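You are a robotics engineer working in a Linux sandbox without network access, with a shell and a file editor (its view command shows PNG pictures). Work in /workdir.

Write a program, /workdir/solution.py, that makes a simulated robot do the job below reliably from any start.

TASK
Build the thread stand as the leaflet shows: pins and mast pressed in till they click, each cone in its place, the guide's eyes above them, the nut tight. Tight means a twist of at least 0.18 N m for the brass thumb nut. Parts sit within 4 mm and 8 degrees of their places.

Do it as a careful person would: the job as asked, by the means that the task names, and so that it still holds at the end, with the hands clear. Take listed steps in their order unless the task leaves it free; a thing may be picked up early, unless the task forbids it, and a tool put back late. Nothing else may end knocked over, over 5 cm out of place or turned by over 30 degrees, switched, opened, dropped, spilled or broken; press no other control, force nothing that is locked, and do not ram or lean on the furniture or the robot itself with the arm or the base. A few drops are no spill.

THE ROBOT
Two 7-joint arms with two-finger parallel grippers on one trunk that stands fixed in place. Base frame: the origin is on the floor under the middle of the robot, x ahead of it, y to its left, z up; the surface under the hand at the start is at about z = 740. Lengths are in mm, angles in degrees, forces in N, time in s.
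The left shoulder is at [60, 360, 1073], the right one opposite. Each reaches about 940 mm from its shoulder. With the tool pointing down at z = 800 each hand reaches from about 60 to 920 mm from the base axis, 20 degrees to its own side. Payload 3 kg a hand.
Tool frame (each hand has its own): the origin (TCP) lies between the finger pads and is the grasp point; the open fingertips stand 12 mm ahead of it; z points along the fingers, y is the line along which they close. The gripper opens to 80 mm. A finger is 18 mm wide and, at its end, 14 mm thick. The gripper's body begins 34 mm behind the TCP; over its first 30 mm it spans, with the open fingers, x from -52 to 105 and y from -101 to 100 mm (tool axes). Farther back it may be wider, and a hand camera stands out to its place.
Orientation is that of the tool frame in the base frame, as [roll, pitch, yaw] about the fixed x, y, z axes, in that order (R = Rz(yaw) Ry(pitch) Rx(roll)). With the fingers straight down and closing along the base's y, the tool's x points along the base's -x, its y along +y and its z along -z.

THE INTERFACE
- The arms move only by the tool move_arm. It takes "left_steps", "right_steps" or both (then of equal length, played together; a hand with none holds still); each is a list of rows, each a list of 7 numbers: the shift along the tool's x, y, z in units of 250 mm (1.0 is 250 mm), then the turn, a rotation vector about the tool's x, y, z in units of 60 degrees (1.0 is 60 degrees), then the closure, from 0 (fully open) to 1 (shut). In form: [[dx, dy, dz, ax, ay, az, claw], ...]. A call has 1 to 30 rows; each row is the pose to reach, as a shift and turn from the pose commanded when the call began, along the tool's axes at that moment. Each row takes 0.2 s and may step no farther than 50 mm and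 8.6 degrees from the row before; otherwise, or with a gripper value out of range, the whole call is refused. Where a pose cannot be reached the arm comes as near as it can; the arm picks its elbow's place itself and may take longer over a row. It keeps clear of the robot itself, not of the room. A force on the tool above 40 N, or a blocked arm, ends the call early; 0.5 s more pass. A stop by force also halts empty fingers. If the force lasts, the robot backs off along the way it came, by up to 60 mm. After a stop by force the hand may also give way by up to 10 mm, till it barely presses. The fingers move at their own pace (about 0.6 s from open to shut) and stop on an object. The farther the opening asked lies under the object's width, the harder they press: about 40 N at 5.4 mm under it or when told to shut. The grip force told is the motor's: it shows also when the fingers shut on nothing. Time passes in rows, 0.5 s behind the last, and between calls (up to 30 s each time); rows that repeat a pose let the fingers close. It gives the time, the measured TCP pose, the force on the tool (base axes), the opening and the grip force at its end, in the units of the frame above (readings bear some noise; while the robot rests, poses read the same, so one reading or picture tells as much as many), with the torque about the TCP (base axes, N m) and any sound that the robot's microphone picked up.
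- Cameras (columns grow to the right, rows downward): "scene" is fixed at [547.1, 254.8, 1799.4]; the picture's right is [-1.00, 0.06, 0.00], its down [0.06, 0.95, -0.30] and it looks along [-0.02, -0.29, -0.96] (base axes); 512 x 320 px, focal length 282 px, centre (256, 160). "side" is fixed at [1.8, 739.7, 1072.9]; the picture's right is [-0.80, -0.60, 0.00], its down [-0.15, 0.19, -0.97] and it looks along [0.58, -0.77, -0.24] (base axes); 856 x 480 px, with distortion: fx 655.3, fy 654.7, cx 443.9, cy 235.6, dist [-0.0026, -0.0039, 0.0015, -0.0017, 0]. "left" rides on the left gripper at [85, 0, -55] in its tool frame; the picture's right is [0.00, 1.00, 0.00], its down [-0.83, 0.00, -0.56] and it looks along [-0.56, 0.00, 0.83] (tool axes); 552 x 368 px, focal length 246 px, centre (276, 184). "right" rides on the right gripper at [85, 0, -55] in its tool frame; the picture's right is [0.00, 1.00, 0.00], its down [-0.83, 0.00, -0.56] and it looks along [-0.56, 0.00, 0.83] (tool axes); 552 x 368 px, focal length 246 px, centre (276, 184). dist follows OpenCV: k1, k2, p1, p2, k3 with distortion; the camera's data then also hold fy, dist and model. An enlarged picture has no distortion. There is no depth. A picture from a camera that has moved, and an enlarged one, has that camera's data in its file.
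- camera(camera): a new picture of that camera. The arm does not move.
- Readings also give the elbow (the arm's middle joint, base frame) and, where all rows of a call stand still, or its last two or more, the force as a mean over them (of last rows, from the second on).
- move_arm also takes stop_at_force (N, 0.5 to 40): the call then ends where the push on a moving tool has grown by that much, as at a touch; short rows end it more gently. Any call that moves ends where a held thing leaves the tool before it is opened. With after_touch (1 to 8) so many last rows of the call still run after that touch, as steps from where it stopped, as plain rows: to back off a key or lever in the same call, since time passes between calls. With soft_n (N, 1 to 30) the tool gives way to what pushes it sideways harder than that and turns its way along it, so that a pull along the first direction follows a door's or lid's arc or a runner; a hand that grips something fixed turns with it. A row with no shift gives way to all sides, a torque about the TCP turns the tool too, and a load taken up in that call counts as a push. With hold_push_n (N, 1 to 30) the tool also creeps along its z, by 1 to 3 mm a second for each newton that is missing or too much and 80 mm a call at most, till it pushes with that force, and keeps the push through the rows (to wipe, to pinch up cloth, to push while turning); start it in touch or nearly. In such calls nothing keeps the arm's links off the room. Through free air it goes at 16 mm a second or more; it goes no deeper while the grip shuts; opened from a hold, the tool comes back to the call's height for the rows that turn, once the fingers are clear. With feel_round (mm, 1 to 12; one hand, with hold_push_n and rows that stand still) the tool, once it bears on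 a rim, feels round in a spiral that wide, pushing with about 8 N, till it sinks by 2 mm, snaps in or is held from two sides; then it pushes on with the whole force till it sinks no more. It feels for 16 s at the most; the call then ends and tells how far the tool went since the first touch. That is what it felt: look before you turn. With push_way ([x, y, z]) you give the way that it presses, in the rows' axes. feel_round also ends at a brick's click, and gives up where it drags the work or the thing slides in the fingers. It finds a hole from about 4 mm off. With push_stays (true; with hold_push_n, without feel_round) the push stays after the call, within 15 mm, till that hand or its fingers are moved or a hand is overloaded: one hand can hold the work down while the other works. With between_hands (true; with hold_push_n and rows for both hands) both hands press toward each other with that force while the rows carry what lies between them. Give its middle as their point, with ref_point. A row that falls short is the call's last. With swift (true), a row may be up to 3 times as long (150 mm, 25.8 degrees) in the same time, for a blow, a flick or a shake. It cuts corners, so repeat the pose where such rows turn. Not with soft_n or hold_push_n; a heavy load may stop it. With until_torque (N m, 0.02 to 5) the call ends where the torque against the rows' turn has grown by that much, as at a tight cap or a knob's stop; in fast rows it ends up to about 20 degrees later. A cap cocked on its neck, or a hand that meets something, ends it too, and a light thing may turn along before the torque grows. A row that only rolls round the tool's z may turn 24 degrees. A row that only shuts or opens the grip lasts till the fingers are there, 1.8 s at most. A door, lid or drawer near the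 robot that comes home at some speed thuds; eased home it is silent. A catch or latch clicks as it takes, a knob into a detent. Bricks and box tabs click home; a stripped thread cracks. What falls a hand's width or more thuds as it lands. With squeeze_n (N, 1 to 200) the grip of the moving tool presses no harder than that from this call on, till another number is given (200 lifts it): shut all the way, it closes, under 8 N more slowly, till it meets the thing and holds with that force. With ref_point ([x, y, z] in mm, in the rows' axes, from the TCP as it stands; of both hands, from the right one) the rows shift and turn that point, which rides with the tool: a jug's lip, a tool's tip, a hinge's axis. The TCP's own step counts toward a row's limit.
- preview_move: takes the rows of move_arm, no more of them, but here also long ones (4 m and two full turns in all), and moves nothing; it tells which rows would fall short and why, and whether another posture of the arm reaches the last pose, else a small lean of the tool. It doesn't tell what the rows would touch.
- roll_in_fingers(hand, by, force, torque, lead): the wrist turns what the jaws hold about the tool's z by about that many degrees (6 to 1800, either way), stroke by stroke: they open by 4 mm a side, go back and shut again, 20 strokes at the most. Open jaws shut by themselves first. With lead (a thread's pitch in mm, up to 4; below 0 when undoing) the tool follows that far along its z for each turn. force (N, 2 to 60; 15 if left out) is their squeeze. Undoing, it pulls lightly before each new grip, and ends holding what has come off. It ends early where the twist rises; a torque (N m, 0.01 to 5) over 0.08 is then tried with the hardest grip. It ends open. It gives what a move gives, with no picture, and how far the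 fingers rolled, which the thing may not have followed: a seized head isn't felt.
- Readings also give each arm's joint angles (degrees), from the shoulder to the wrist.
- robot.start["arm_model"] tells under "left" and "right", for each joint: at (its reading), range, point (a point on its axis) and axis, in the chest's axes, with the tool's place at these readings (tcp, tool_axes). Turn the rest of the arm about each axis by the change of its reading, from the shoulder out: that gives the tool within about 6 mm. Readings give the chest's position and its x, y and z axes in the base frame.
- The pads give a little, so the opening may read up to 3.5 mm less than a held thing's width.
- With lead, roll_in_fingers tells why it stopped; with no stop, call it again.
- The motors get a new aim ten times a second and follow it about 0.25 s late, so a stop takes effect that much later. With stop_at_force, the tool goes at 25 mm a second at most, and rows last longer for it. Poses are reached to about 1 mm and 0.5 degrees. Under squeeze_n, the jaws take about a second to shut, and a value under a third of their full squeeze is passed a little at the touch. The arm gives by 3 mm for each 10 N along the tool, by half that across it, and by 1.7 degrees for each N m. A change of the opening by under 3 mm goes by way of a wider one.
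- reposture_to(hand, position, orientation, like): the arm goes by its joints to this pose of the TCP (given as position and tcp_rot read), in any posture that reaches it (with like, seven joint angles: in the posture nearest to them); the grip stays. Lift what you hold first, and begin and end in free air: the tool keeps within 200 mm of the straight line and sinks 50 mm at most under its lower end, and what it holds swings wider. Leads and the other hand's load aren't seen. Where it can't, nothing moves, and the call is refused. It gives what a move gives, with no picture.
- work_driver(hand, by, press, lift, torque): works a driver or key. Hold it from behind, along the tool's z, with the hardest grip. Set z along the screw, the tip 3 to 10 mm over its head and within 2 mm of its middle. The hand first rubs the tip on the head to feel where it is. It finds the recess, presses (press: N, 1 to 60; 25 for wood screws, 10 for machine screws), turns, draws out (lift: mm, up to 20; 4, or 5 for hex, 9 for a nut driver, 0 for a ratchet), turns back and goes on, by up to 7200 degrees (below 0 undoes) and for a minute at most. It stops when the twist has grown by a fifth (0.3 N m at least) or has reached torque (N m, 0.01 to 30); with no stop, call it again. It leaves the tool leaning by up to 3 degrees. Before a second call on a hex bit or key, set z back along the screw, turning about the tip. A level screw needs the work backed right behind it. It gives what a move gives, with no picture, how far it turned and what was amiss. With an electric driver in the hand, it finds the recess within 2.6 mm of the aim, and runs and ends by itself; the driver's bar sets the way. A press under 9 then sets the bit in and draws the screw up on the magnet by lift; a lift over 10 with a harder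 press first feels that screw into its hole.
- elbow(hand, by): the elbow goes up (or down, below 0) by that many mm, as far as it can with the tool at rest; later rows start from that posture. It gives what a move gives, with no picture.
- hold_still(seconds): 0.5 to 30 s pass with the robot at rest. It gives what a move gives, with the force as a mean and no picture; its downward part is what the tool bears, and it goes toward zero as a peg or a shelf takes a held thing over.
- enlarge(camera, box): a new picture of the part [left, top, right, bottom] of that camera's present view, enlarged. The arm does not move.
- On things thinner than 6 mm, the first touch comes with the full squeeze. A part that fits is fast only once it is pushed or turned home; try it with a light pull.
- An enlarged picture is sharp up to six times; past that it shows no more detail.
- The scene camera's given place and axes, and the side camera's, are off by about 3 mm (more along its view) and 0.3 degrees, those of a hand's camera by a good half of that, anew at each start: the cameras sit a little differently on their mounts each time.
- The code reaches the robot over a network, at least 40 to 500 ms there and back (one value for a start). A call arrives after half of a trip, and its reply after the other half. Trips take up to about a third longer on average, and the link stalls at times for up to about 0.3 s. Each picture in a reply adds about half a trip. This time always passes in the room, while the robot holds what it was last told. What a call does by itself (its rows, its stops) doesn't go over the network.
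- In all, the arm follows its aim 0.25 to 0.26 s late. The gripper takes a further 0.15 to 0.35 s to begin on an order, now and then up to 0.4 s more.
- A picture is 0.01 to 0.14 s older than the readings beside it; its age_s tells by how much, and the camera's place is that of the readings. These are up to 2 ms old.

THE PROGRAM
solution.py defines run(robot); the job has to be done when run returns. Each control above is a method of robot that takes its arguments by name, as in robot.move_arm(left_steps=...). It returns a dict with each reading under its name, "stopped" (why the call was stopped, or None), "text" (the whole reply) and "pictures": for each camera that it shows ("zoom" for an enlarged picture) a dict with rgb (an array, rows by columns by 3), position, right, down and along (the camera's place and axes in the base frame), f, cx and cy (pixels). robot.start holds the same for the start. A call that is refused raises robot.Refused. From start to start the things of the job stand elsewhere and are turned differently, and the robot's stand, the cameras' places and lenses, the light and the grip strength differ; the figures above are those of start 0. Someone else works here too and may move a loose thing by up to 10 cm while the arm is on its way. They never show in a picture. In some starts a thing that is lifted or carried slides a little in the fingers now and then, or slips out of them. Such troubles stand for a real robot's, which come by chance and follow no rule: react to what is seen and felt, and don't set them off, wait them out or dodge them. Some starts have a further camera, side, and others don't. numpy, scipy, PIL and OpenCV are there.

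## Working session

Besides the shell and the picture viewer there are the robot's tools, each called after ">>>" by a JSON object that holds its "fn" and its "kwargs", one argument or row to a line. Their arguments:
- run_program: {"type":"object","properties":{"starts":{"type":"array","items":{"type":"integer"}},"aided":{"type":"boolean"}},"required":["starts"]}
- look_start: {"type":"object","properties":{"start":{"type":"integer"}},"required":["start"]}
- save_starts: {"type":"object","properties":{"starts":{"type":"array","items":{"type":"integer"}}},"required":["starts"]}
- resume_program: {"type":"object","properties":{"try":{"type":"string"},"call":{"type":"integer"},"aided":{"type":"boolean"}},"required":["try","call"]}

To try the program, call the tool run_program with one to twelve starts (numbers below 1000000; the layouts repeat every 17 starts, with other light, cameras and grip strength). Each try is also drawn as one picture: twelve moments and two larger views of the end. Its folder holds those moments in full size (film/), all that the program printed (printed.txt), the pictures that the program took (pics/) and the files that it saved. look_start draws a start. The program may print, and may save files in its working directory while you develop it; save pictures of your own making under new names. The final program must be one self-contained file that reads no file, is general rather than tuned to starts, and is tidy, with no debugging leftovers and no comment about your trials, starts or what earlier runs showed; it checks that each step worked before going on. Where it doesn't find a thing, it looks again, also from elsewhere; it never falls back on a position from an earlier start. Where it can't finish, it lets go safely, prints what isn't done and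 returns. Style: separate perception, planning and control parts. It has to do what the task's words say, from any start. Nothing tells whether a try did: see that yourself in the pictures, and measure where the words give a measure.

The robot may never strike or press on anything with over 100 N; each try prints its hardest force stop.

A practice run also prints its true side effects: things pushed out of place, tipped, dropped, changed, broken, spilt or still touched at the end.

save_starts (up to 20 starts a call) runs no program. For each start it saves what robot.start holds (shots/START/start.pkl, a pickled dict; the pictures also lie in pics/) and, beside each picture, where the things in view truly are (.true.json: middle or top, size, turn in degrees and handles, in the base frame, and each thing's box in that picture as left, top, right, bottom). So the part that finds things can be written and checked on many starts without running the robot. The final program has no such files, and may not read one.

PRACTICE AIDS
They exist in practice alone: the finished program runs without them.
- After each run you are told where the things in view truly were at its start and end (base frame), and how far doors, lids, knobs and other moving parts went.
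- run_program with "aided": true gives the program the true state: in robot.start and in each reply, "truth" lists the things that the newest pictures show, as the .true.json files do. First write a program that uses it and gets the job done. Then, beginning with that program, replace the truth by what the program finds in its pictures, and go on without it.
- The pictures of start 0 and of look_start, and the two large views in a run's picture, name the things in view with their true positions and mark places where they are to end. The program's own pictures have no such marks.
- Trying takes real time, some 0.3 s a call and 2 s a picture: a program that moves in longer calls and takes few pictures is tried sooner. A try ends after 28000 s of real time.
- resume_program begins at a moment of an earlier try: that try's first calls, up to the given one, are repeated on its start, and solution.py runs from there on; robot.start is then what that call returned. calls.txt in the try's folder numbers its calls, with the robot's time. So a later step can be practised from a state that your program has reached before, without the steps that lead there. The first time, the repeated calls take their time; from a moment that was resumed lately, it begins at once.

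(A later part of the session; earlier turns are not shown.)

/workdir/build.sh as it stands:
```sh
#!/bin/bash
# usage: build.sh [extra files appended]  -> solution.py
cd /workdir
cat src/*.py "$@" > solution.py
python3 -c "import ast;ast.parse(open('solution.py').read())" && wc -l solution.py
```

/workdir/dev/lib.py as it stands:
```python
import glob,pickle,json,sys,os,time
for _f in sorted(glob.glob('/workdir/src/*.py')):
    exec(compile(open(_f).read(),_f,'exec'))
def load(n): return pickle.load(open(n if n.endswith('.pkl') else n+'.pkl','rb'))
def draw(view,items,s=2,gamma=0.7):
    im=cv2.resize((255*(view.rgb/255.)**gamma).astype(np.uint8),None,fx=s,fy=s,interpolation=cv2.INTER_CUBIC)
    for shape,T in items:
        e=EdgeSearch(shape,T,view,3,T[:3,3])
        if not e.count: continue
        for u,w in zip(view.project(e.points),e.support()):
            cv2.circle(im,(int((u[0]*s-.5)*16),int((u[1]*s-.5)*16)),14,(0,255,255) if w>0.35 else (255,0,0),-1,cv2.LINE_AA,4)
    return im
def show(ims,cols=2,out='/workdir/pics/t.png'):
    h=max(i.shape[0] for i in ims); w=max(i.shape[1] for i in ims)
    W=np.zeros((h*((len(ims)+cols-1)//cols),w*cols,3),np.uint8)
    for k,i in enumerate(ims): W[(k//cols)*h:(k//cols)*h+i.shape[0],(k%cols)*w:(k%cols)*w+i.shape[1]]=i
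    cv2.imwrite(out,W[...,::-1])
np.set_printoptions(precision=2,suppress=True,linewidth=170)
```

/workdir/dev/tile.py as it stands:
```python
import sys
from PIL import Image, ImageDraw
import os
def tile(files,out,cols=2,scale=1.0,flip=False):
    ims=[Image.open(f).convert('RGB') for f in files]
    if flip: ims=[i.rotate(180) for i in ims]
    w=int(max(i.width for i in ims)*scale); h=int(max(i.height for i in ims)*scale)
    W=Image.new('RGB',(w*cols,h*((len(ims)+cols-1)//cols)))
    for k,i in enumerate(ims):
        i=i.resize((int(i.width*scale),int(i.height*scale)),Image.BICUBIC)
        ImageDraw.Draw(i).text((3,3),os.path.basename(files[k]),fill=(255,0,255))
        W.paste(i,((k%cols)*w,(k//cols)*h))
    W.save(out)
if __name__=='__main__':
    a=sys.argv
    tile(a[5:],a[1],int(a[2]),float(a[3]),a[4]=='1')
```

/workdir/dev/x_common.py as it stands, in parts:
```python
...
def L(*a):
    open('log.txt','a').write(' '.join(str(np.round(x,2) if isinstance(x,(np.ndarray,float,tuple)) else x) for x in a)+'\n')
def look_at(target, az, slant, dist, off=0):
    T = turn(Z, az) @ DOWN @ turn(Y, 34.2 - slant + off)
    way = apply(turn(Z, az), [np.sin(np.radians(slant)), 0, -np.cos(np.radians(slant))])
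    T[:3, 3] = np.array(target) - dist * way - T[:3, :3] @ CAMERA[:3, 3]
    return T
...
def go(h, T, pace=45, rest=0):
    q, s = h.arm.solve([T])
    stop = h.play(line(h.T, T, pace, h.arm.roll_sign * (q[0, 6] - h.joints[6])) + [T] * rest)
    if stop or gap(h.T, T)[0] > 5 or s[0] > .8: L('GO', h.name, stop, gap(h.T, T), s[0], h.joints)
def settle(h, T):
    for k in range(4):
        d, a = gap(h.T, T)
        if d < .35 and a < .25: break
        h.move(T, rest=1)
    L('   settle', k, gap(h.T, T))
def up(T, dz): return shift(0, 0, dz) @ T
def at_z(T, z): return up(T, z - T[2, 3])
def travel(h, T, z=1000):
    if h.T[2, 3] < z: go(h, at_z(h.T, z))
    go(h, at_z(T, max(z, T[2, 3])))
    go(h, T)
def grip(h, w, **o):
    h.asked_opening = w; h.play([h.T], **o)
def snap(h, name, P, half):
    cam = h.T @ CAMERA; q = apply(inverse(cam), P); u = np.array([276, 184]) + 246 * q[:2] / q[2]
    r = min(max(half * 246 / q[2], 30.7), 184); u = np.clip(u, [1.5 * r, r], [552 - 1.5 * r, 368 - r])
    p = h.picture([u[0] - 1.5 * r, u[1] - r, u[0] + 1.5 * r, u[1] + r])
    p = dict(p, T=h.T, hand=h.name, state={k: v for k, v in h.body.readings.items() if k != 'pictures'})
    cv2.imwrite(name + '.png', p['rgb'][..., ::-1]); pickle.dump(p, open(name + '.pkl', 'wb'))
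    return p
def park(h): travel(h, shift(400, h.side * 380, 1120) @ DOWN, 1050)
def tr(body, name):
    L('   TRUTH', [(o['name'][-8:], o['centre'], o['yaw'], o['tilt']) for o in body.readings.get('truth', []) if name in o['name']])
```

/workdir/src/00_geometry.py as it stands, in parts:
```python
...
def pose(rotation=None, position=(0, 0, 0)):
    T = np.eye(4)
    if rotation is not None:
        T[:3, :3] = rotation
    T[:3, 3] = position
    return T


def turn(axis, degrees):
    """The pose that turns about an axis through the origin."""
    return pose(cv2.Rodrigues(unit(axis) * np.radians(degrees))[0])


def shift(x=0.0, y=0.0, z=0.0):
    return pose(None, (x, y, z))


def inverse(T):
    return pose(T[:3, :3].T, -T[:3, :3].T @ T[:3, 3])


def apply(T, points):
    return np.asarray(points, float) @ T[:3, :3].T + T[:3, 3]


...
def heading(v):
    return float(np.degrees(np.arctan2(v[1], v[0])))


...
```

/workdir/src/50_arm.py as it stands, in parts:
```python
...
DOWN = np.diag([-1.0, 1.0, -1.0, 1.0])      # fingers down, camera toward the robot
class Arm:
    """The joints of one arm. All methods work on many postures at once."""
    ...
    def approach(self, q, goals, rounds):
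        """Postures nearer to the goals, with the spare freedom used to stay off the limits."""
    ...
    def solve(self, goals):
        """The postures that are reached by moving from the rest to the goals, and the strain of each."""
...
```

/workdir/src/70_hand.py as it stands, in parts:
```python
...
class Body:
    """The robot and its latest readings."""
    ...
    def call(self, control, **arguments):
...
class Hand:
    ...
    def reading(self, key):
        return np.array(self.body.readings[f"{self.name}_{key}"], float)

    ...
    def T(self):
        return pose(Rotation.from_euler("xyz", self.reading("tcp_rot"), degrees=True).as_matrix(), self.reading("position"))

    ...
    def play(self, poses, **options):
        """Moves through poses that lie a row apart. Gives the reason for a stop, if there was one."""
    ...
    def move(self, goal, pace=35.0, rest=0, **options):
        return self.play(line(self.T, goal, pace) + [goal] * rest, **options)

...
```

View /workdir/pics/t.png

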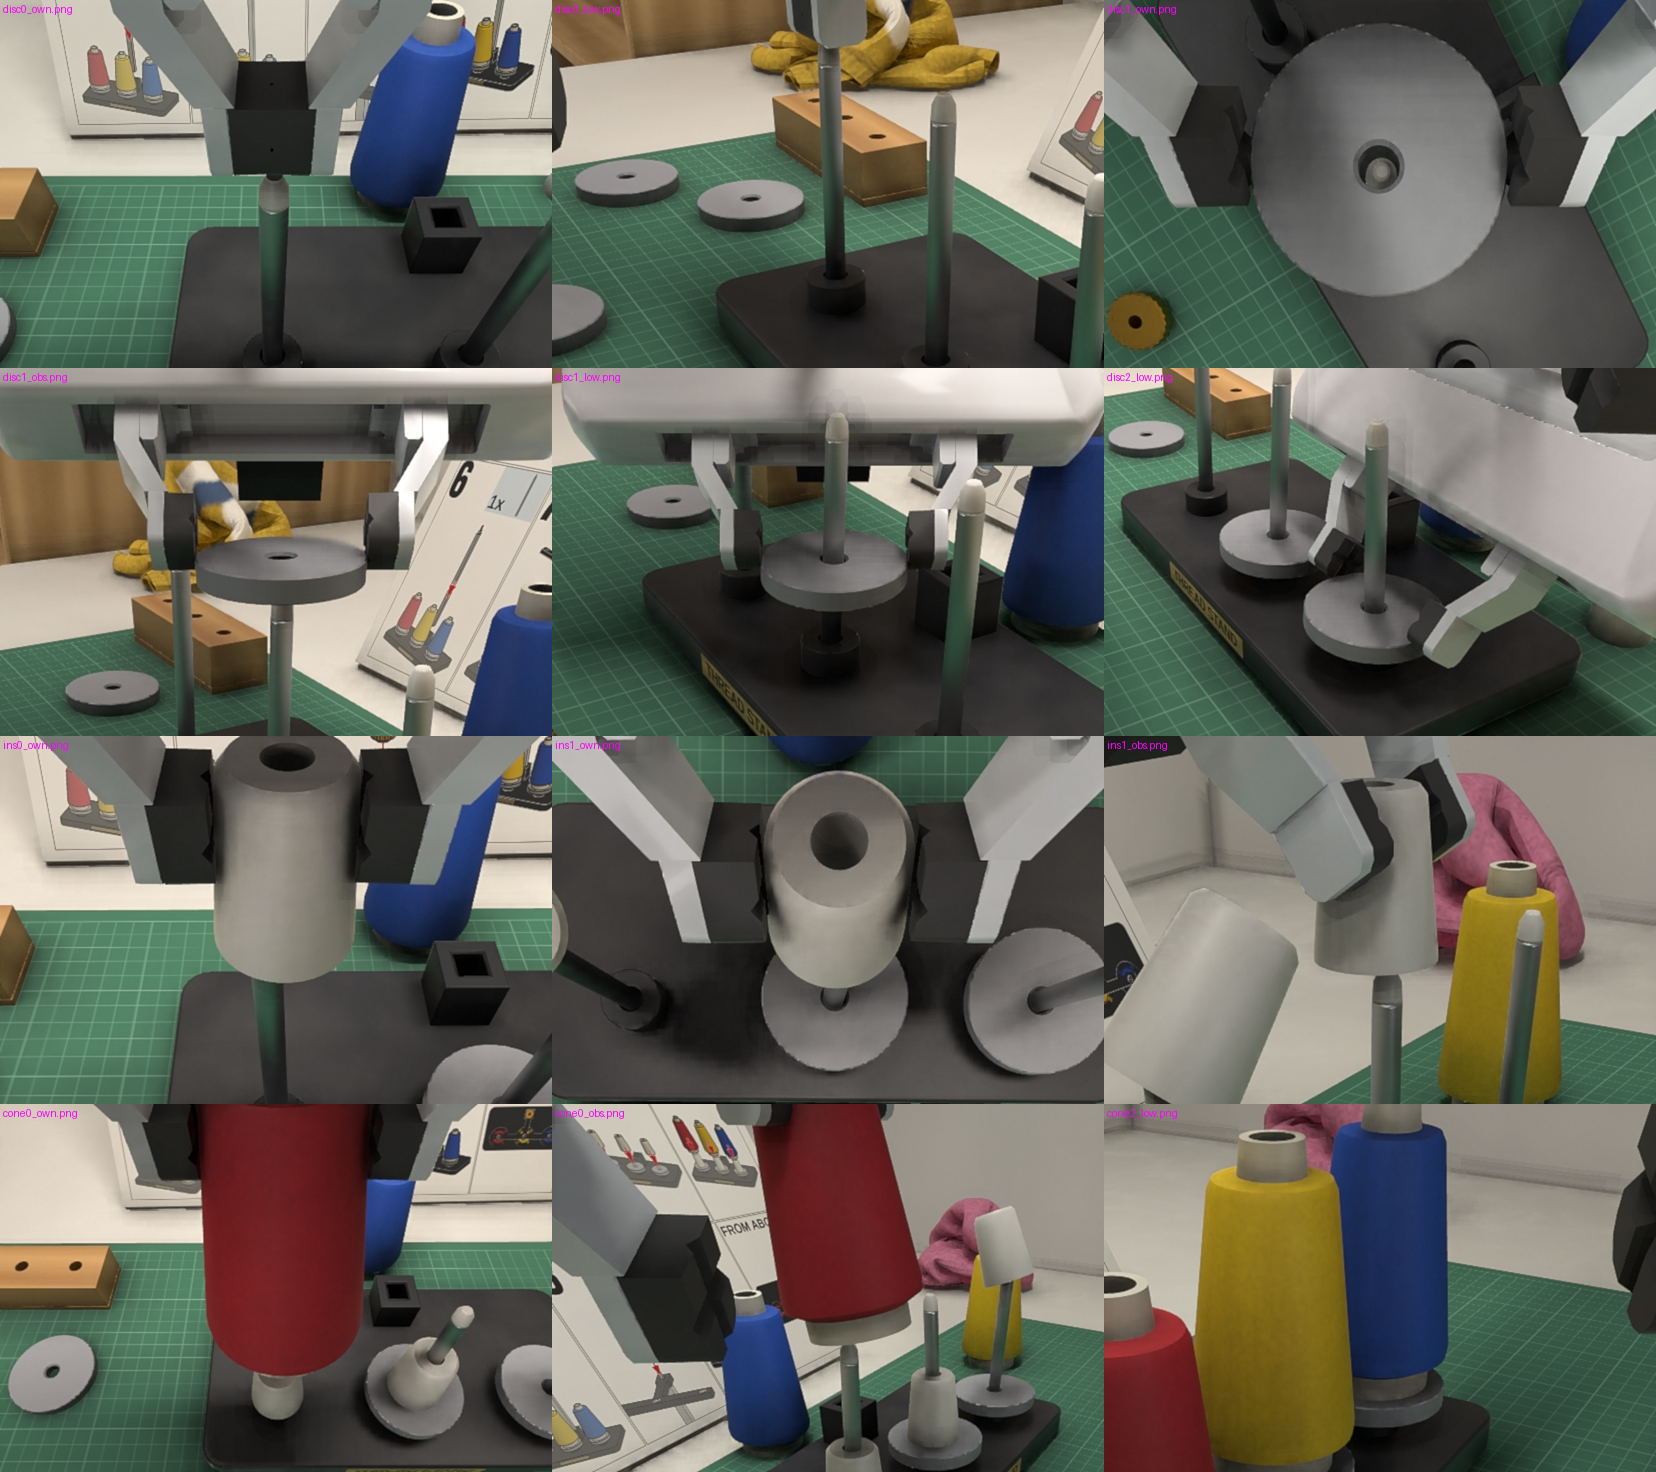

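```bash
cd /workdir
cat > dev/t_ik2.py <<'EOF'
exec(open('/workdir/dev/lib.py').read())
st=load('/workdir/shots/7/start')
chest=pose(np.array(st['chest axes']).T,st['chest position'])
for h,s in (('left',1),('right',-1)):
    A=Arm(st['arm_model'][h],chest)
    print(h,'pick',A.solve([shift(378,110,769)@turn(Z,y)@DOWN for y in (90,-90)])[1])
    for tilt in (90,75,-90,-75):
        print(tilt,A.solve([shift(615,-50,945)@turn(Z,y)@DOWN@turn(Y,tilt) for y in (0,90,180,-90)])[1])
EOF
python3 dev/t_ik2.py
```

```text
left pick [1.11 0.69]
90 [3.29 0.   0.   2.72]
75 [3.08 0.   0.   2.66]
-90 [1.15 2.72 3.38 0.  ]
-75 [2.09 2.64 3.13 0.  ]
right pick [0.   0.81]
90 [3.02 1.06 0.46 0.  ]
75 [2.69 0.7  0.14 0.  ]
-90 [2.21 0.   3.03 2.08]
-75 [1.09 0.   2.69 2.18]
```

```bash
cd /workdir && cat > dev/x_phys3.py <<'EOF'
def run(robot):
    body = Body(robot); l, r = Hand(body, 'left'), Hand(body, 'right')
    B = shift(573.4, -50, 749) @ turn(Z, -90)
    sock = apply(B, [0, 42, 44])
    park(l)
    body.call('reposture_to', hand='right', position=[400, -380, 1120], orientation=[180, 0, 180], like=[-5, -25, -5, 145, 0, 62, -8]); st(r, 'repost')
    G = shift(378, 110, 769 + 3.5) @ turn(Z, 90) @ DOWN
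    r.asked_opening = 30
    travel(r, up(G, 50), 1050); settle(r, up(G, 50)); snap(r, 'mast_pre', [378, 110, 769], 60); tr(body, 'mast')
    r.move(G, 15, 1); settle(r, G); grip(r, 0); st(r, 'grip mast')
    r.move(up(G, 60), 10); st(r, 'lifted'); snap(r, 'mast_held', [378, 150, 829], 80); tr(body, 'mast')
    M = shift(378, 285, 769) @ turn(X, 90)
    held = inverse(G) @ M
    P = shift(*sock) @ turn(Z, 180) @ inverse(held)
    L(P[:3, :3], P[:3, 3])
    go(r, at_z(G, 1120), 25); go(r, at_z(P, 1120), 25)
    travel(l, look_at(sock, -90, 55, 340, 10), 1050)
    go(r, up(P, 6), 20); settle(r, up(P, 6))
    snap(l, 'mast_obs', sock + [0, 0, 20], 40); tr(body, 'mast'); snap(r, 'mast_own', sock, 60)
    t = [o for o in body.readings['truth'] if 'mast' in o['name']]
    for d in range(0, 50, 3):
        s = r.move(up(P, -d), 3, stop_at_force=20); heard = bool(body.sounds); st(r, f'down {d}')
        if s or heard or r.reading('force')[2] > 25: break
    snap(l, 'mast_in', sock + [0, 0, 20], 40); tr(body, 'mast')
    grip(r, 30); r.move(r.T @ shift(0, 0, -50)); snap(l, 'mast_in2', sock + [0, 0, 120], 140); tr(body, 'mast')
EOF
./build.sh dev/x_common.py dev/x_phys3.py
```

```text
627 solution.py
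```

>>> {"fn": "resume_program", "kwargs": {
  "try": "runs/011_start7",
  "call": 261,
  "aided": true
}}

```text
start 7: the program ran to its end; ended at 484 s after 45 calls; force stops 0; side effects: none; picture: runs/012_start7/film.png
truly, at the start (base frame, mm): thread stand base middle [573.0, -50.0, 771.0], turned -90.0 degrees; grey cone disc middle [527.0, 251.0, 753.0], turned 149.0 degrees; white cone insert middle [679.0, -347.0, 768.0], turned -44.0 degrees; red thread cone middle [508.0, -310.0, 800.0], turned 64.0 degrees; grey cone disc middle [556.0, 130.0, 753.0], turned -69.0 degrees; white cone insert middle [549.0, -489.0, 759.0], turned -43.0 degrees; yellow thread cone middle [616.0, -267.0, 800.0], turned 74.0 degrees; grey cone disc middle [445.0, 104.0, 753.0], turned -158.0 degrees; white cone insert middle [681.0, -155.0, 768.0], turned -13.0 degrees; blue thread cone middle [682.0, -44.0, 800.0], turned -95.0 degrees; thread guide middle [393.0, -171.0, 754.0], turned 95.0 degrees; steel spool pin middle [648.0, 260.0, 804.0], turned -90.0 degrees; steel spool pin middle [648.0, 220.0, 804.0], turned -90.0 degrees; steel spool pin middle [648.0, 180.0, 804.0], turned -90.0 degrees; square mast middle [378.0, 144.0, 769.0], turned 121.0 degrees; brass thumb nut middle [426.0, -35.0, 756.0], turned -3.0 degrees
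truly, at the end (base frame, mm): thread stand base middle [573.0, -50.0, 771.0], turned -90.0 degrees; grey cone disc middle [551.0, -50.0, 783.0], turned -150.0 degrees; white cone insert middle [552.0, -50.0, 806.0], turned -135.0 degrees; red thread cone middle [508.0, -310.0, 800.0], turned 64.0 degrees; grey cone disc middle [574.0, 184.0, 753.0], turned -70.0 degrees; white cone insert middle [549.0, -489.0, 759.0], turned -43.0 degrees; yellow thread cone middle [616.0, -267.0, 800.0], turned 74.0 degrees; grey cone disc middle [550.0, -130.0, 783.0], turned -166.0 degrees; white cone insert middle [539.0, 26.0, 876.0], turned -133.0 degrees; blue thread cone middle [682.0, -44.0, 800.0], turned -95.0 degrees; thread guide middle [393.0, -171.0, 754.0], turned 95.0 degrees; steel spool pin middle [549.0, 31.0, 817.0], turned -32.0 degrees; steel spool pin middle [552.0, -50.0, 817.0], turned -29.0 degrees; steel spool pin middle [549.0, -129.0, 817.0], turned -30.0 degrees; square mast middle [615.0, -50.0, 908.0], turned 90.0 degrees; brass thumb nut middle [426.0, -35.0, 756.0], turned -3.0 degrees
```

```bash
cd /workdir && d=$(ls -d runs/*_start7 | tail -1); echo $d; grep -v -e settle  $d/log.txt | sed 's/stopped in row//' | cut -c1-190; cd $d; python3 ../../dev/tile.py /workdir/pics/t.png 3 1 1 mast_pre.png mast_held.png mast_obs.png mast_own.png mast_in.png mast_in2.png
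```

```text
runs/012_start7
repost right t 417.6 p [ 399.9 -379.7 1119.8] F [-0.3 -0.3 -0.7] M [-0.03 -0.01  0.01] op 50.1 0.2 stop None []
   TRUTH [('are mast', [378.0, 144.0, 769.0], 121.0, 90)]
grip mast right t 438.6 p [377.6 110.  772.2] F [ 0.6 -0.4 -0.6] M [-0.01 -0.03  0.03] op 11.7 20.0 stop None []
lifted right t 440.8 p [378.4 110.  832.3] F [ 0.   1.4 -1.4] M [-0.02  0.01  0.  ] op 11.7 20.0 stop None []
   TRUTH [('are mast', [379.0, 144.0, 829.0], 90.0, 90)]
[[ 0.  1.  0.]
 [ 0. -0.  1.]
 [ 1. -0. -0.]] [615.4 -53.5 968. ]
   TRUTH [('are mast', [616.0, -50.0, 940.0], 90.0, 0)]
down 0 right t 468.9 p [615.4 -54.  968.9] F [-1.  -0.1 -1.3] M [0.01 0.03 0.  ] op 11.7 20.0 stop None []
down 3 right t 470.2 p [615.3 -53.1 964.5] F [ 0.4  0.2 -0.9] M [-0.01  0.02  0.  ] op 11.7 20.1 stop None []
down 6 right t 471.2 p [615.1 -53.5 961.9] F [ 0.   0.9 -0.4] M [ 0.18  0.04 -0.02] op 11.7 20.5 stop None []
down 9 right t 472.3 p [615.1 -53.  959.3] F [-0.5  0.8  0.5] M [ 0.11 -0.01  0.  ] op 11.7 20.0 stop None []
down 12 right t 473.5 p [615.8 -54.2 956. ] F [-1.2 -0.2 -1. ] M [0.   0.16 0.02] op 11.7 19.8 stop None []
down 15 right t 474.8 p [615.5 -53.2 951.9] F [-1.9 -1.3 -0.7] M [-0.15  0.18 -0.03] op 11.7 20.2 stop None []
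down 18 right t 475.8 p [615.6 -53.1 950.7] F [ 0.2  0.1 -0.8] M [-0.06  0.07  0.04] op 11.7 19.8 stop None []
down 21 right t 477.1 p [615.3 -54.  946.2] F [ 0.   0.9 -0.7] M [0.02 0.   0.01] op 11.7 19.6 stop None []
down 24 right t 478.1 p [615.4 -53.9 945.6] F [-0.5 -0.9 -0.6] M [ 0.01 -0.04  0.  ] op 11.7 20.4 stop None []
down 27 right t 479.4 p [615.1 -53.4 942. ] F [-0.4 -0.5  4.4] M [ 0.   -0.04 -0.04] op 11.7 20.0 stop None ['snap']
      TEXT heard: snap
   TRUTH [('are mast', [615.0, -50.0, 908.0], 90.0, 0)]
   TRUTH [('are mast', [615.0, -50.0, 908.0], 90.0, 0)]
```

View /workdir/pics/t.png

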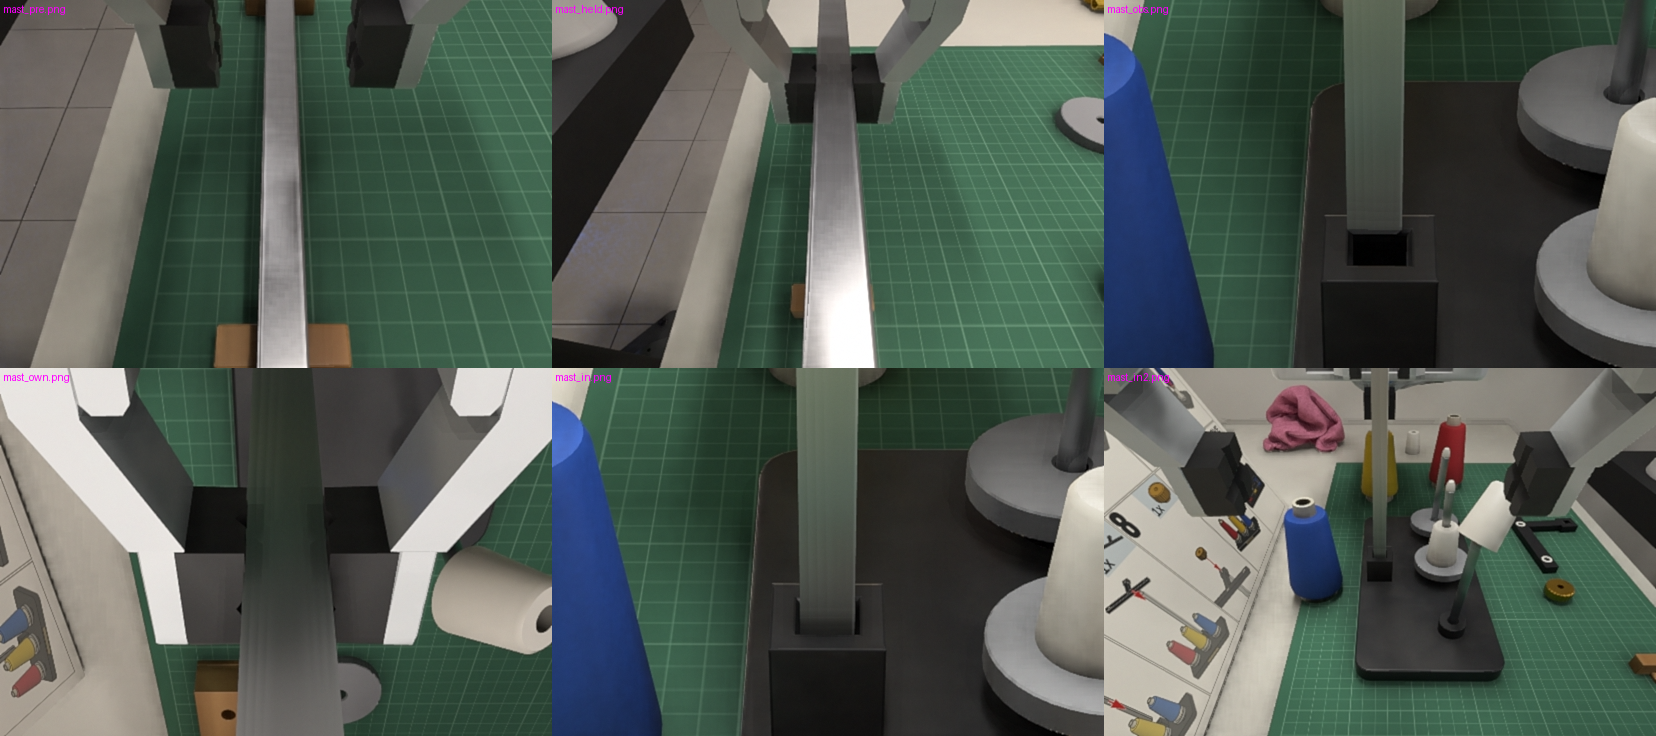

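```bash
cd /workdir
tail -1 runs/012_start7/calls.txt
cat > dev/x_phys4.py <<'EOF'
def run(robot):
    body = Body(robot); l, r = Hand(body, 'left'), Hand(body, 'right')
    B = shift(573.4, -50, 749) @ turn(Z, -90)
    tip = apply(B, [0, 42, 300])
    go(r, r.T @ shift(0, 0, -100)); go(r, shift(400, -300, 1100) @ DOWN)
    travel(l, look_at(tip, -70, 70, 320, 10), 1100)
    H = shift(393, -171, 749) @ turn(Z, 95) @ shift(0, 30.5, 0)
    g = shift(0, -42, 13.5) @ turn(Z, -90) @ DOWN
    G = H @ g
    r.asked_opening = 34
    travel(r, up(G, 50), 1000); settle(r, up(G, 50)); snap(r, 'guide_pre', apply(H, [0, -30, 5]), 70); tr(body, 'guide')
    r.move(G, 15, 1); settle(r, G); grip(r, 0); st(r, 'grip guide')
    r.move(up(G, 60), 10); st(r, 'lifted')
    P = B @ shift(0, 42, 300) @ g
    travel(r, up(P, 4), 1110); settle(r, up(P, 4))
    snap(l, 'guide_obs', tip, 35); tr(body, 'guide'); tr(body, 'mast'); snap(r, 'guide_own', tip, 30)
    for d in range(0, 30, 4):
        s = r.move(up(P, -d), 3, stop_at_force=8); st(r, f'down {d}')
        if s: break
    if d < 20:
        r.play([r.T] * 8, hold_push_n=8, feel_round=4); st(r, 'feel')
    snap(l, 'guide_in', tip, 35); tr(body, 'guide')
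    grip(r, 34); r.move(up(r.T, 50)); snap(l, 'guide_in2', tip - [30, 0, 20], 80); tr(body, 'guide')
    g = shift(0, 0, 17.0) @ DOWN
    G = shift(426, -35, 749) @ turn(Z, 45) @ g
    r.asked_opening = 46
    travel(r, up(G, 50), 1110); settle(r, up(G, 50)); snap(r, 'nut_pre', [426, -35, 756], 30); tr(body, 'nut')
    r.move(G, 15, 1); settle(r, G); grip(r, 0); st(r, 'grip nut')
    P = shift(*tip) @ turn(Z, 0) @ g
    travel(r, up(P, 4), 1110); settle(r, up(P, 4))
    snap(l, 'nut_obs', tip, 25); tr(body, 'nut'); tr(body, 'mast'); snap(r, 'nut_own', tip, 30)
    r.move(up(P, -6), 2, stop_at_force=4); st(r, 'touch'); snap(l, 'nut_touch', tip, 25); tr(body, 'nut')
    for k in range(5):
        body.call('roll_in_fingers', hand='right', by=1800, force=15, torque=0.25, lead=1); st(r, 'roll')
        snap(l, f'nut_roll{k}', tip, 25); tr(body, 'nut')
        if body.readings['stopped']: break
    r.asked_opening = 46; r.move(up(r.T, 50)); snap(l, 'nut_end', tip, 25); tr(body, 'nut')
EOF
./build.sh dev/x_common.py dev/x_phys4.py
```

```text
306 483.4 s enlarge
639 solution.py
```

>>> {"fn": "resume_program", "kwargs": {
  "try": "runs/012_start7",
  "call": 306,
  "aided": true
}}

```text
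start 7: the program ran to its end; ended at 919 s after 79 calls; force stops 0; side effects: none; picture: runs/013_start7/film.png
truly, at the start (base frame, mm): thread stand base middle [573.0, -50.0, 771.0], turned -90.0 degrees; grey cone disc middle [527.0, 251.0, 753.0], turned 149.0 degrees; white cone insert middle [679.0, -347.0, 768.0], turned -44.0 degrees; red thread cone middle [508.0, -310.0, 800.0], turned 64.0 degrees; grey cone disc middle [556.0, 130.0, 753.0], turned -69.0 degrees; white cone insert middle [549.0, -489.0, 759.0], turned -43.0 degrees; yellow thread cone middle [616.0, -267.0, 800.0], turned 74.0 degrees; grey cone disc middle [445.0, 104.0, 753.0], turned -158.0 degrees; white cone insert middle [681.0, -155.0, 768.0], turned -13.0 degrees; blue thread cone middle [682.0, -44.0, 800.0], turned -95.0 degrees; thread guide middle [393.0, -171.0, 754.0], turned 95.0 degrees; steel spool pin middle [648.0, 260.0, 804.0], turned -90.0 degrees; steel spool pin middle [648.0, 220.0, 804.0], turned -90.0 degrees; steel spool pin middle [648.0, 180.0, 804.0], turned -90.0 degrees; square mast middle [378.0, 144.0, 769.0], turned 121.0 degrees; brass thumb nut middle [426.0, -35.0, 756.0], turned -3.0 degrees
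truly, at the end (base frame, mm): thread stand base middle [573.0, -50.0, 771.0], turned -90.0 degrees; grey cone disc middle [551.0, -50.0, 783.0], turned -150.0 degrees; white cone insert middle [552.0, -50.0, 806.0], turned -135.0 degrees; red thread cone middle [508.0, -310.0, 800.0], turned 64.0 degrees; grey cone disc middle [574.0, 184.0, 753.0], turned -70.0 degrees; white cone insert middle [549.0, -489.0, 759.0], turned -43.0 degrees; yellow thread cone middle [616.0, -267.0, 800.0], turned 74.0 degrees; grey cone disc middle [550.0, -130.0, 783.0], turned -166.0 degrees; white cone insert middle [540.0, 25.0, 876.0], turned -130.0 degrees; blue thread cone middle [682.0, -44.0, 800.0], turned -95.0 degrees; thread guide middle [585.0, -50.0, 1032.0], turned -91.0 degrees; steel spool pin middle [549.0, 30.0, 817.0], turned -32.0 degrees; steel spool pin middle [552.0, -50.0, 817.0], turned -29.0 degrees; steel spool pin middle [549.0, -130.0, 817.0], turned -30.0 degrees; square mast middle [615.0, -50.0, 908.0], turned 90.0 degrees; brass thumb nut middle [615.0, -50.0, 1044.0], turned -133.0 degrees
```

```bash
cd /workdir && d=$(ls -d runs/*_start7 | tail -1); echo $d; grep -v -e settle  $d/log.txt | sed 's/stopped in row//' | cut -c1-330; cd $d; python3 ../../dev/tile.py /workdir/pics/t.png 3 1 1 guide_pre.png guide_obs.png guide_own.png guide_in2.png nut_obs.png nut_own.png nut_touch.png nut_roll0.png nut_end.png
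```

```text
runs/013_start7
   TRUTH [('ad guide', [393.0, -171.0, 754.0], 95.0, 0)]
grip guide right t 515.0 p [ 403.7 -169.4  762.6] F [-1.8 -0.1  0.8] M [ 0.14 -0.01  0.05] op 13.4 20.1 stop None []
lifted right t 517.0 p [ 403.8 -170.1  822.3] F [ 0.4  0.9 -0.3] M [-0.01  0.01  0.01] op 13.4 19.6 stop None []
   TRUTH [('ad guide', [585.0, -50.0, 1058.0], -90.0, 1)]
   TRUTH [('are mast', [615.0, -50.0, 908.0], 90.0, 0)]
down 0 right t 534.4 p [ 573.5  -49.3 1062.5] F [-0.7 -0.2 -1.4] M [ 0.02 -0.01 -0.01] op 13.4 20.0 stop None []
down 4 right t 535.6 p [ 573.4  -50.6 1058.7] F [-0.6 -0.2 -0.5] M [ 0.01 -0.01  0.  ] op 13.4 20.2 stop None []
down 8 right t 537.0 p [ 573.5  -50.1 1054.6] F [ 0.2 -0.4  0.8] M [-0.01 -0.01  0.02] op 13.4 19.9 stop None []
down 12 right t 538.2 p [ 573.3  -49.5 1050.5] F [-0.3 -0.3 -0.1] M [ 0.02 -0.01 -0.01] op 13.4 19.9 stop None []
down 16 right t 539.5 p [ 573.2  -50.2 1046.5] F [ 0.8 -0.1 -0.6] M [ 0.02 -0.01 -0.02] op 13.4 19.5 stop None []
down 20 right t 540.7 p [ 573.6  -49.9 1041.8] F [ 0.6 -0.3 -1.1] M [ 0.01 -0.03  0.04] op 13.4 20.3 stop None []
down 24 right t 542.0 p [ 573.7  -49.6 1040.1] F [-1.   0.3  1.2] M [-0.02 -0.07 -0.05] op 13.4 19.9 stop None []
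down 28 right t 543.2 p [ 573.5  -50.1 1037.8] F [ 1.3 -0.6  6.3] M [-0.01 -0.22  0.03] op 13.5 19.8 stop None []
   TRUTH [('ad guide', [584.0, -50.0, 1030.0], -90.0, 5)]
   TRUTH [('ad guide', [584.0, -50.0, 1029.0], -90.0, 7)]
   TRUTH [('humb nut', [426.0, -35.0, 756.0], -3.0, 0)]
grip nut right t 569.5 p [426.3 -35.6 766. ] F [-0.2 -0.3 -0.5] M [-0.01 -0.03  0.05] op 26.9 20.0 stop None []
   TRUTH [('humb nut', [615.0, -50.0, 1060.0], -48.0, 0)]
   TRUTH [('are mast', [615.0, -50.0, 908.0], 90.0, 0)]
touch right t 583.3 p [ 615.5  -49.9 1062.2] F [-1.9 -1.  -1.1] M [-0.01  0.04 -0.02] op 26.9 20.1 stop  5 (right hand): the force on the tool changed by as much as was asked; the commanded pose now lies on the row's line, as far along as the tool got []
   TRUTH [('humb nut', [616.0, -50.0, 1054.0], -46.0, 0)]
roll right t 646.8 p [ 614.6  -49.4 1061.4] F [-0.1 -0.5  0.1] M [ 0.01 -0.04  0.02] op 41.5 0.1 stop None []
      TEXT fingers rolled: 970.0 | strokes: 6
   TRUTH [('humb nut', [615.0, -50.0, 1048.0], 65.0, 0)]
roll right t 709.9 p [ 614.9  -50.1 1059. ] F [-0.3 -0.2  0.6] M [ 0.02 -0.01 -0.04] op 41.5 0.1 stop None []
      TEXT fingers rolled: 900.0 | strokes: 6
   TRUTH [('humb nut', [615.0, -50.0, 1045.0], -114.0, 0)]
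roll right t 778.1 p [ 614.9  -49.7 1057.5] F [-0.2  0.8  0.8] M [-0.01  0.03  0.03] op 42.2 0.1 stop None []
      TEXT fingers rolled: 900.0 | strokes: 6
   TRUTH [('humb nut', [615.0, -50.0, 1044.0], -127.0, 0)]
roll right t 847.7 p [ 615.5  -50.3 1057.1] F [0.7 0.1 0.4] M [-0.01  0.05 -0.01] op 42.4 0.0 stop None []
      TEXT fingers rolled: 900.0 | strokes: 6
   TRUTH [('humb nut', [615.0, -50.0, 1044.0], -130.0, 0)]
roll right t 916.5 p [ 615.3  -50.7 1057.2] F [-1.   0.2 -0.5] M [-0.02  0.   -0.02] op 42.4 0.1 stop None []
      TEXT fingers rolled: 900.0 | strokes: 6
   TRUTH [('humb nut', [615.0, -50.0, 1044.0], -133.0, 0)]
   TRUTH [('humb nut', [615.0, -50.0, 1044.0], -133.0, 0)]
```

View /workdir/pics/t.png

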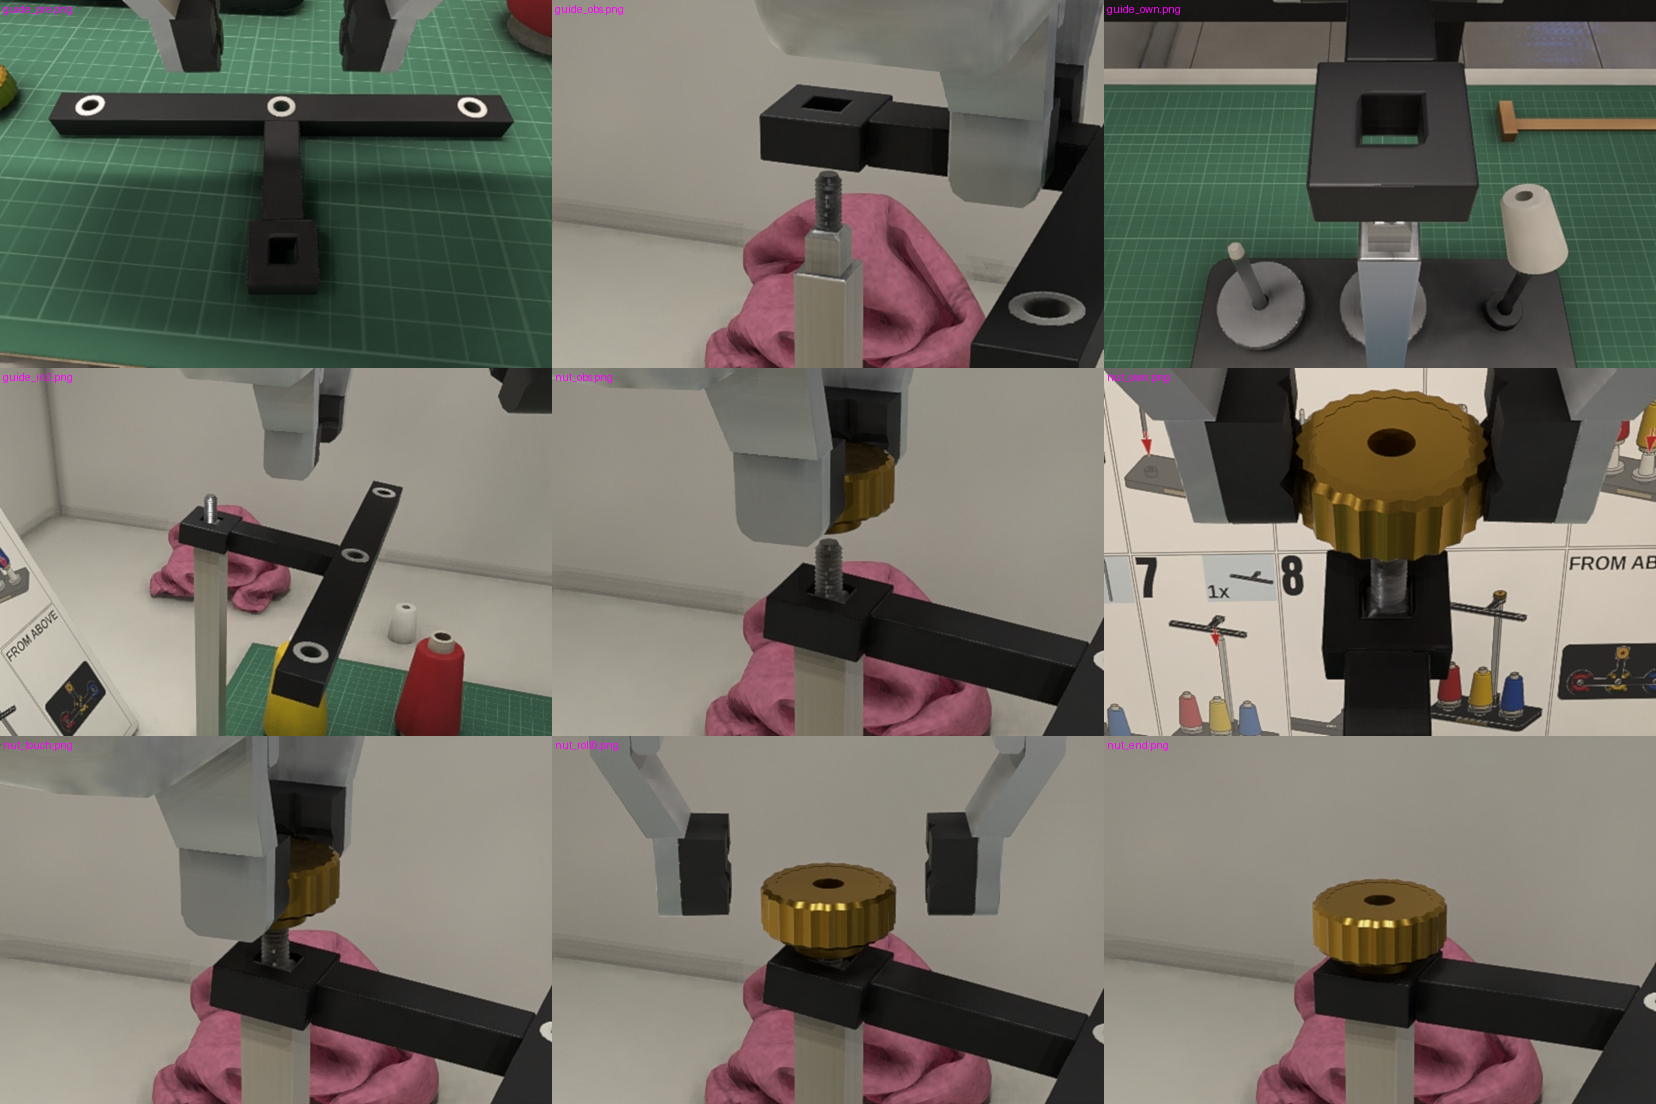

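```bash
cd /workdir
tail -22 runs/013_start7/calls.txt | paste - - - -
cat > dev/x_phys5.py <<'EOF'
def run(robot):
    body = Body(robot); l, r = Hand(body, 'left'), Hand(body, 'right')
    tip = np.array([615.4, -50, 1049])
    for z in (1056, 1052):
        G = shift(615.4, -50, z) @ turn(Z, 75) @ DOWN
        r.asked_opening = 46
        go(r, up(G, 30)); r.move(G, 10, 1); settle(r, G)
        r.play([r.T] * 8); st(r, 'zero')
        grip(r, 0); r.play([r.T] * 8); st(r, 'grip')
        for k in range(6):
            r.play([r.T @ turn(Z, 3)] * 6); st(r, f'turn {k} {heading(r.T[:3,0]):.1f}')
        r.play([r.T @ turn(Z, a) for a in range(2, 41, 2)]); st(r, f'long {heading(r.T[:3,0]):.1f}')
        r.play([r.T @ turn(Z, a) for a in range(2, 31, 2)], until_torque=0.05); st(r, f'until {heading(r.T[:3,0]):.1f}')
        grip(r, 46); r.play([r.T] * 8); st(r, 'open')
        snap(l, f'nut_{z}', tip, 25); tr(body, 'nut'); tr(body, 'guide'); tr(body, 'base')
    for tq in (0.15, 0.2):
        body.call('roll_in_fingers', hand='right', by=120, force=15, torque=tq, lead=1); st(r, 'roll')
    snap(l, f'nut_end', tip, 25); tr(body, 'nut')
    L(body.readings['text'][:1200])
EOF
./build.sh dev/x_common.py dev/x_phys5.py
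```

```text
364 574.2 s move_arm	365 575.3 s move_arm	366 576.5 s move_arm	367 577.8 s move_arm
368 579.0 s move_arm	369 580.3 s move_arm	370 580.6 s enlarge	371 581.2 s enlarge
372 583.3 s move_arm	373 583.8 s enlarge	374 646.8 s roll_in_fingers	375 647.2 s enlarge
376 709.9 s roll_in_fingers	377 710.2 s enlarge	378 778.1 s roll_in_fingers	379 778.4 s enlarge
380 847.7 s roll_in_fingers	381 848.1 s enlarge	382 916.5 s roll_in_fingers	383 916.9 s enlarge
384 918.3 s move_arm	385 918.6 s enlarge		
621 solution.py
```

>>> {"fn": "resume_program", "kwargs": {
  "try": "runs/013_start7",
  "call": 385,
  "aided": true
}}

```text
start 7: the program ran to its end; ended at 1030 s after 43 calls; force stops 0; side effects: none; picture: runs/014_start7/film.png
truly, at the start (base frame, mm): thread stand base middle [573.0, -50.0, 771.0], turned -90.0 degrees; grey cone disc middle [527.0, 251.0, 753.0], turned 149.0 degrees; white cone insert middle [679.0, -347.0, 768.0], turned -44.0 degrees; red thread cone middle [508.0, -310.0, 800.0], turned 64.0 degrees; grey cone disc middle [556.0, 130.0, 753.0], turned -69.0 degrees; white cone insert middle [549.0, -489.0, 759.0], turned -43.0 degrees; yellow thread cone middle [616.0, -267.0, 800.0], turned 74.0 degrees; grey cone disc middle [445.0, 104.0, 753.0], turned -158.0 degrees; white cone insert middle [681.0, -155.0, 768.0], turned -13.0 degrees; blue thread cone middle [682.0, -44.0, 800.0], turned -95.0 degrees; thread guide middle [393.0, -171.0, 754.0], turned 95.0 degrees; steel spool pin middle [648.0, 260.0, 804.0], turned -90.0 degrees; steel spool pin middle [648.0, 220.0, 804.0], turned -90.0 degrees; steel spool pin middle [648.0, 180.0, 804.0], turned -90.0 degrees; square mast middle [378.0,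 144.0, 769.0], turned 121.0 degrees; brass thumb nut middle [426.0, -35.0, 756.0], turned -3.0 degrees
truly, at the end (base frame, mm): thread stand base middle [573.0, -50.0, 771.0], turned -90.0 degrees; grey cone disc middle [551.0, -50.0, 783.0], turned -150.0 degrees; white cone insert middle [552.0, -50.0, 806.0], turned -135.0 degrees; red thread cone middle [508.0, -310.0, 800.0], turned 64.0 degrees; grey cone disc middle [574.0, 184.0, 753.0], turned -70.0 degrees; white cone insert middle [549.0, -489.0, 759.0], turned -43.0 degrees; yellow thread cone middle [616.0, -267.0, 800.0], turned 74.0 degrees; grey cone disc middle [550.0, -130.0, 783.0], turned -166.0 degrees; white cone insert middle [540.0, 25.0, 876.0], turned -128.0 degrees; blue thread cone middle [682.0, -44.0, 800.0], turned -95.0 degrees; thread guide middle [585.0, -50.0, 1032.0], turned -91.0 degrees; steel spool pin middle [549.0, 30.0, 817.0], turned -32.0 degrees; steel spool pin middle [552.0, -50.0, 817.0], turned -29.0 degrees; steel spool pin middle [549.0, -130.0, 817.0], turned -30.0 degrees; square mast middle [615.0, -50.0, 908.0], turned 90.0 degrees; brass thumb nut middle [615.0, -50.0, 1044.0], turned -136.0 degrees
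```

```bash
cd /workdir && d=$(ls -d runs/*_start7 | tail -1); echo $d; grep -v -e settle  $d/log.txt | sed 's/stopped in row//; s/right t [0-9.]*//' | cut -c1-230 | head -60
```

```text
runs/014_start7
zero  p [ 615.7  -49.3 1056.3] F [ 0.1 -1.1  0.3] M [-0.01 -0.04  0.  ] op 46.2 0.0 stop None []
grip  p [ 615.5  -49.3 1056.3] F [-0.8  1.   1.2] M [-0.01  0.07 -0.03] op 27.4 20.5 stop None []
turn 0 -108.1  p [ 615.3  -49.3 1056.5] F [ 0.2  0.5 -0.1] M [ 0.01 -0.11  0.07] op 27.2 19.9 stop None []
turn 1 -111.2  p [ 615.3  -49.3 1056.5] F [-0.4  0.3  1. ] M [-0.01  0.03  0.04] op 27.1 19.8 stop None []
turn 2 -114.1  p [ 615.3  -49.5 1056.5] F [-0.3 -0.4 -0.1] M [-0.02  0.06 -0.03] op 26.9 20.4 stop None []
turn 3 -117.1  p [ 615.3  -49.5 1056.4] F [-0.2 -0.5  0.6] M [-0.01  0.01  0.1 ] op 26.5 20.0 stop None []
turn 4 -119.8  p [ 615.4  -49.4 1056.5] F [-1.   0.1 -0.5] M [0.06 0.   0.08] op 26.5 19.8 stop None []
turn 5 -122.9  p [ 615.5  -49.4 1056.5] F [-0.6  0.   0.1] M [0.03 0.05 0.17] op 26.8 20.1 stop None []
long -163.0  p [ 615.5  -49.7 1056.4] F [-0.1 -0.2  0. ] M [-0.02 -0.02  0.11] op 27.3 19.9 stop None []
until -179.7  p [ 615.4  -50.  1056.4] F [-0.4 -0.4  0.4] M [ 0.    0.08 -0.04] op 26.7 20.0 stop  10 (right hand): the torque grew by the amount asked; the commanded pose is now the measured one []
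open  p [ 615.4  -50.  1056.4] F [ 0.  -0.5  1.2] M [-0.04  0.02  0.03] op 45.9 0.0 stop None []
   TRUTH [('humb nut', [615.0, -50.0, 1044.0], -134.0, 0)]
   TRUTH [('ad guide', [585.0, -50.0, 1032.0], -91.0, 0)]
   TRUTH [('and base', [573.0, -50.0, 771.0], -90.0, 0)]
zero  p [ 615.7  -49.9 1051.3] F [-0.3 -0.3  0.6] M [0.01 0.03 0.04] op 45.9 0.0 stop None []
grip  p [ 615.1  -49.8 1051.3] F [ 0.1 -0.9 -0.7] M [ 0.   -0.09  0.01] op 27.4 19.8 stop None []
turn 0 -107.9  p [ 615.1  -49.8 1051.6] F [ 0.4 -0.7 -0.9] M [-0.02 -0.04  0.09] op 27.4 19.7 stop None []
turn 1 -110.9  p [ 615.1  -49.9 1051.7] F [ 0.3 -0.3 -0.1] M [ 0.02 -0.09  0.06] op 26.9 20.1 stop None []
turn 2 -114.1  p [ 615.   -50.1 1051.5] F [-0.9  0.3 -0.3] M [-0.02  0.06  0.  ] op 26.9 19.6 stop None []
turn 3 -117.3  p [ 615.   -50.1 1051.7] F [-0.1  0.7  0.2] M [ 0.04 -0.04 -0.03] op 26.6 20.2 stop None []
turn 4 -119.7  p [ 615.   -50.  1051.7] F [ 0.2 -0.5  0.9] M [-0.01  0.    0.23] op 26.6 19.8 stop None []
turn 5 -122.9  p [ 615.   -49.9 1051.9] F [0.  0.4 0. ] M [ 0.06 -0.03  0.16] op 26.6 19.9 stop None []
long -162.8  p [ 615.   -49.9 1052. ] F [ 0.2 -1.   1.3] M [-0.05  0.04  0.11] op 27.5 20.0 stop None []
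until -163.1  p [ 614.9  -50.  1052. ] F [0.1 0.3 0.8] M [ 0.    0.04 -0.08] op 27.5 19.6 stop  2 (right hand): the torque grew by the amount asked; the commanded pose is now the measured one []
open  p [ 615.  -50. 1052.] F [ 0.8  0.  -1. ] M [0.02 0.   0.  ] op 46.6 0.0 stop None []
   TRUTH [('humb nut', [615.0, -50.0, 1044.0], -136.0, 0)]
   TRUTH [('ad guide', [585.0, -50.0, 1032.0], -91.0, 0)]
   TRUTH [('and base', [573.0, -50.0, 771.0], -90.0, 0)]
roll  p [ 614.6  -50.  1051.8] F [0.4 0.4 0.4] M [-0.03  0.    0.  ] op 42.9 0.0 stop the twist at the wrist rose to the torque asked for []
      TEXT fingers rolled: 18.0 | strokes: 2
roll  p [ 614.3  -50.  1051.9] F [ 0.4 -0.2 -0.2] M [-0.03  0.   -0.01] op 41.8 0.1 stop the twist at the wrist rose to the torque asked for []
      TEXT fingers rolled: 1.0 | strokes: 2
   TRUTH [('humb nut', [615.0, -50.0, 1044.0], -136.0, 0)]
5.99 times; it has an f, cx and cy of its own
```

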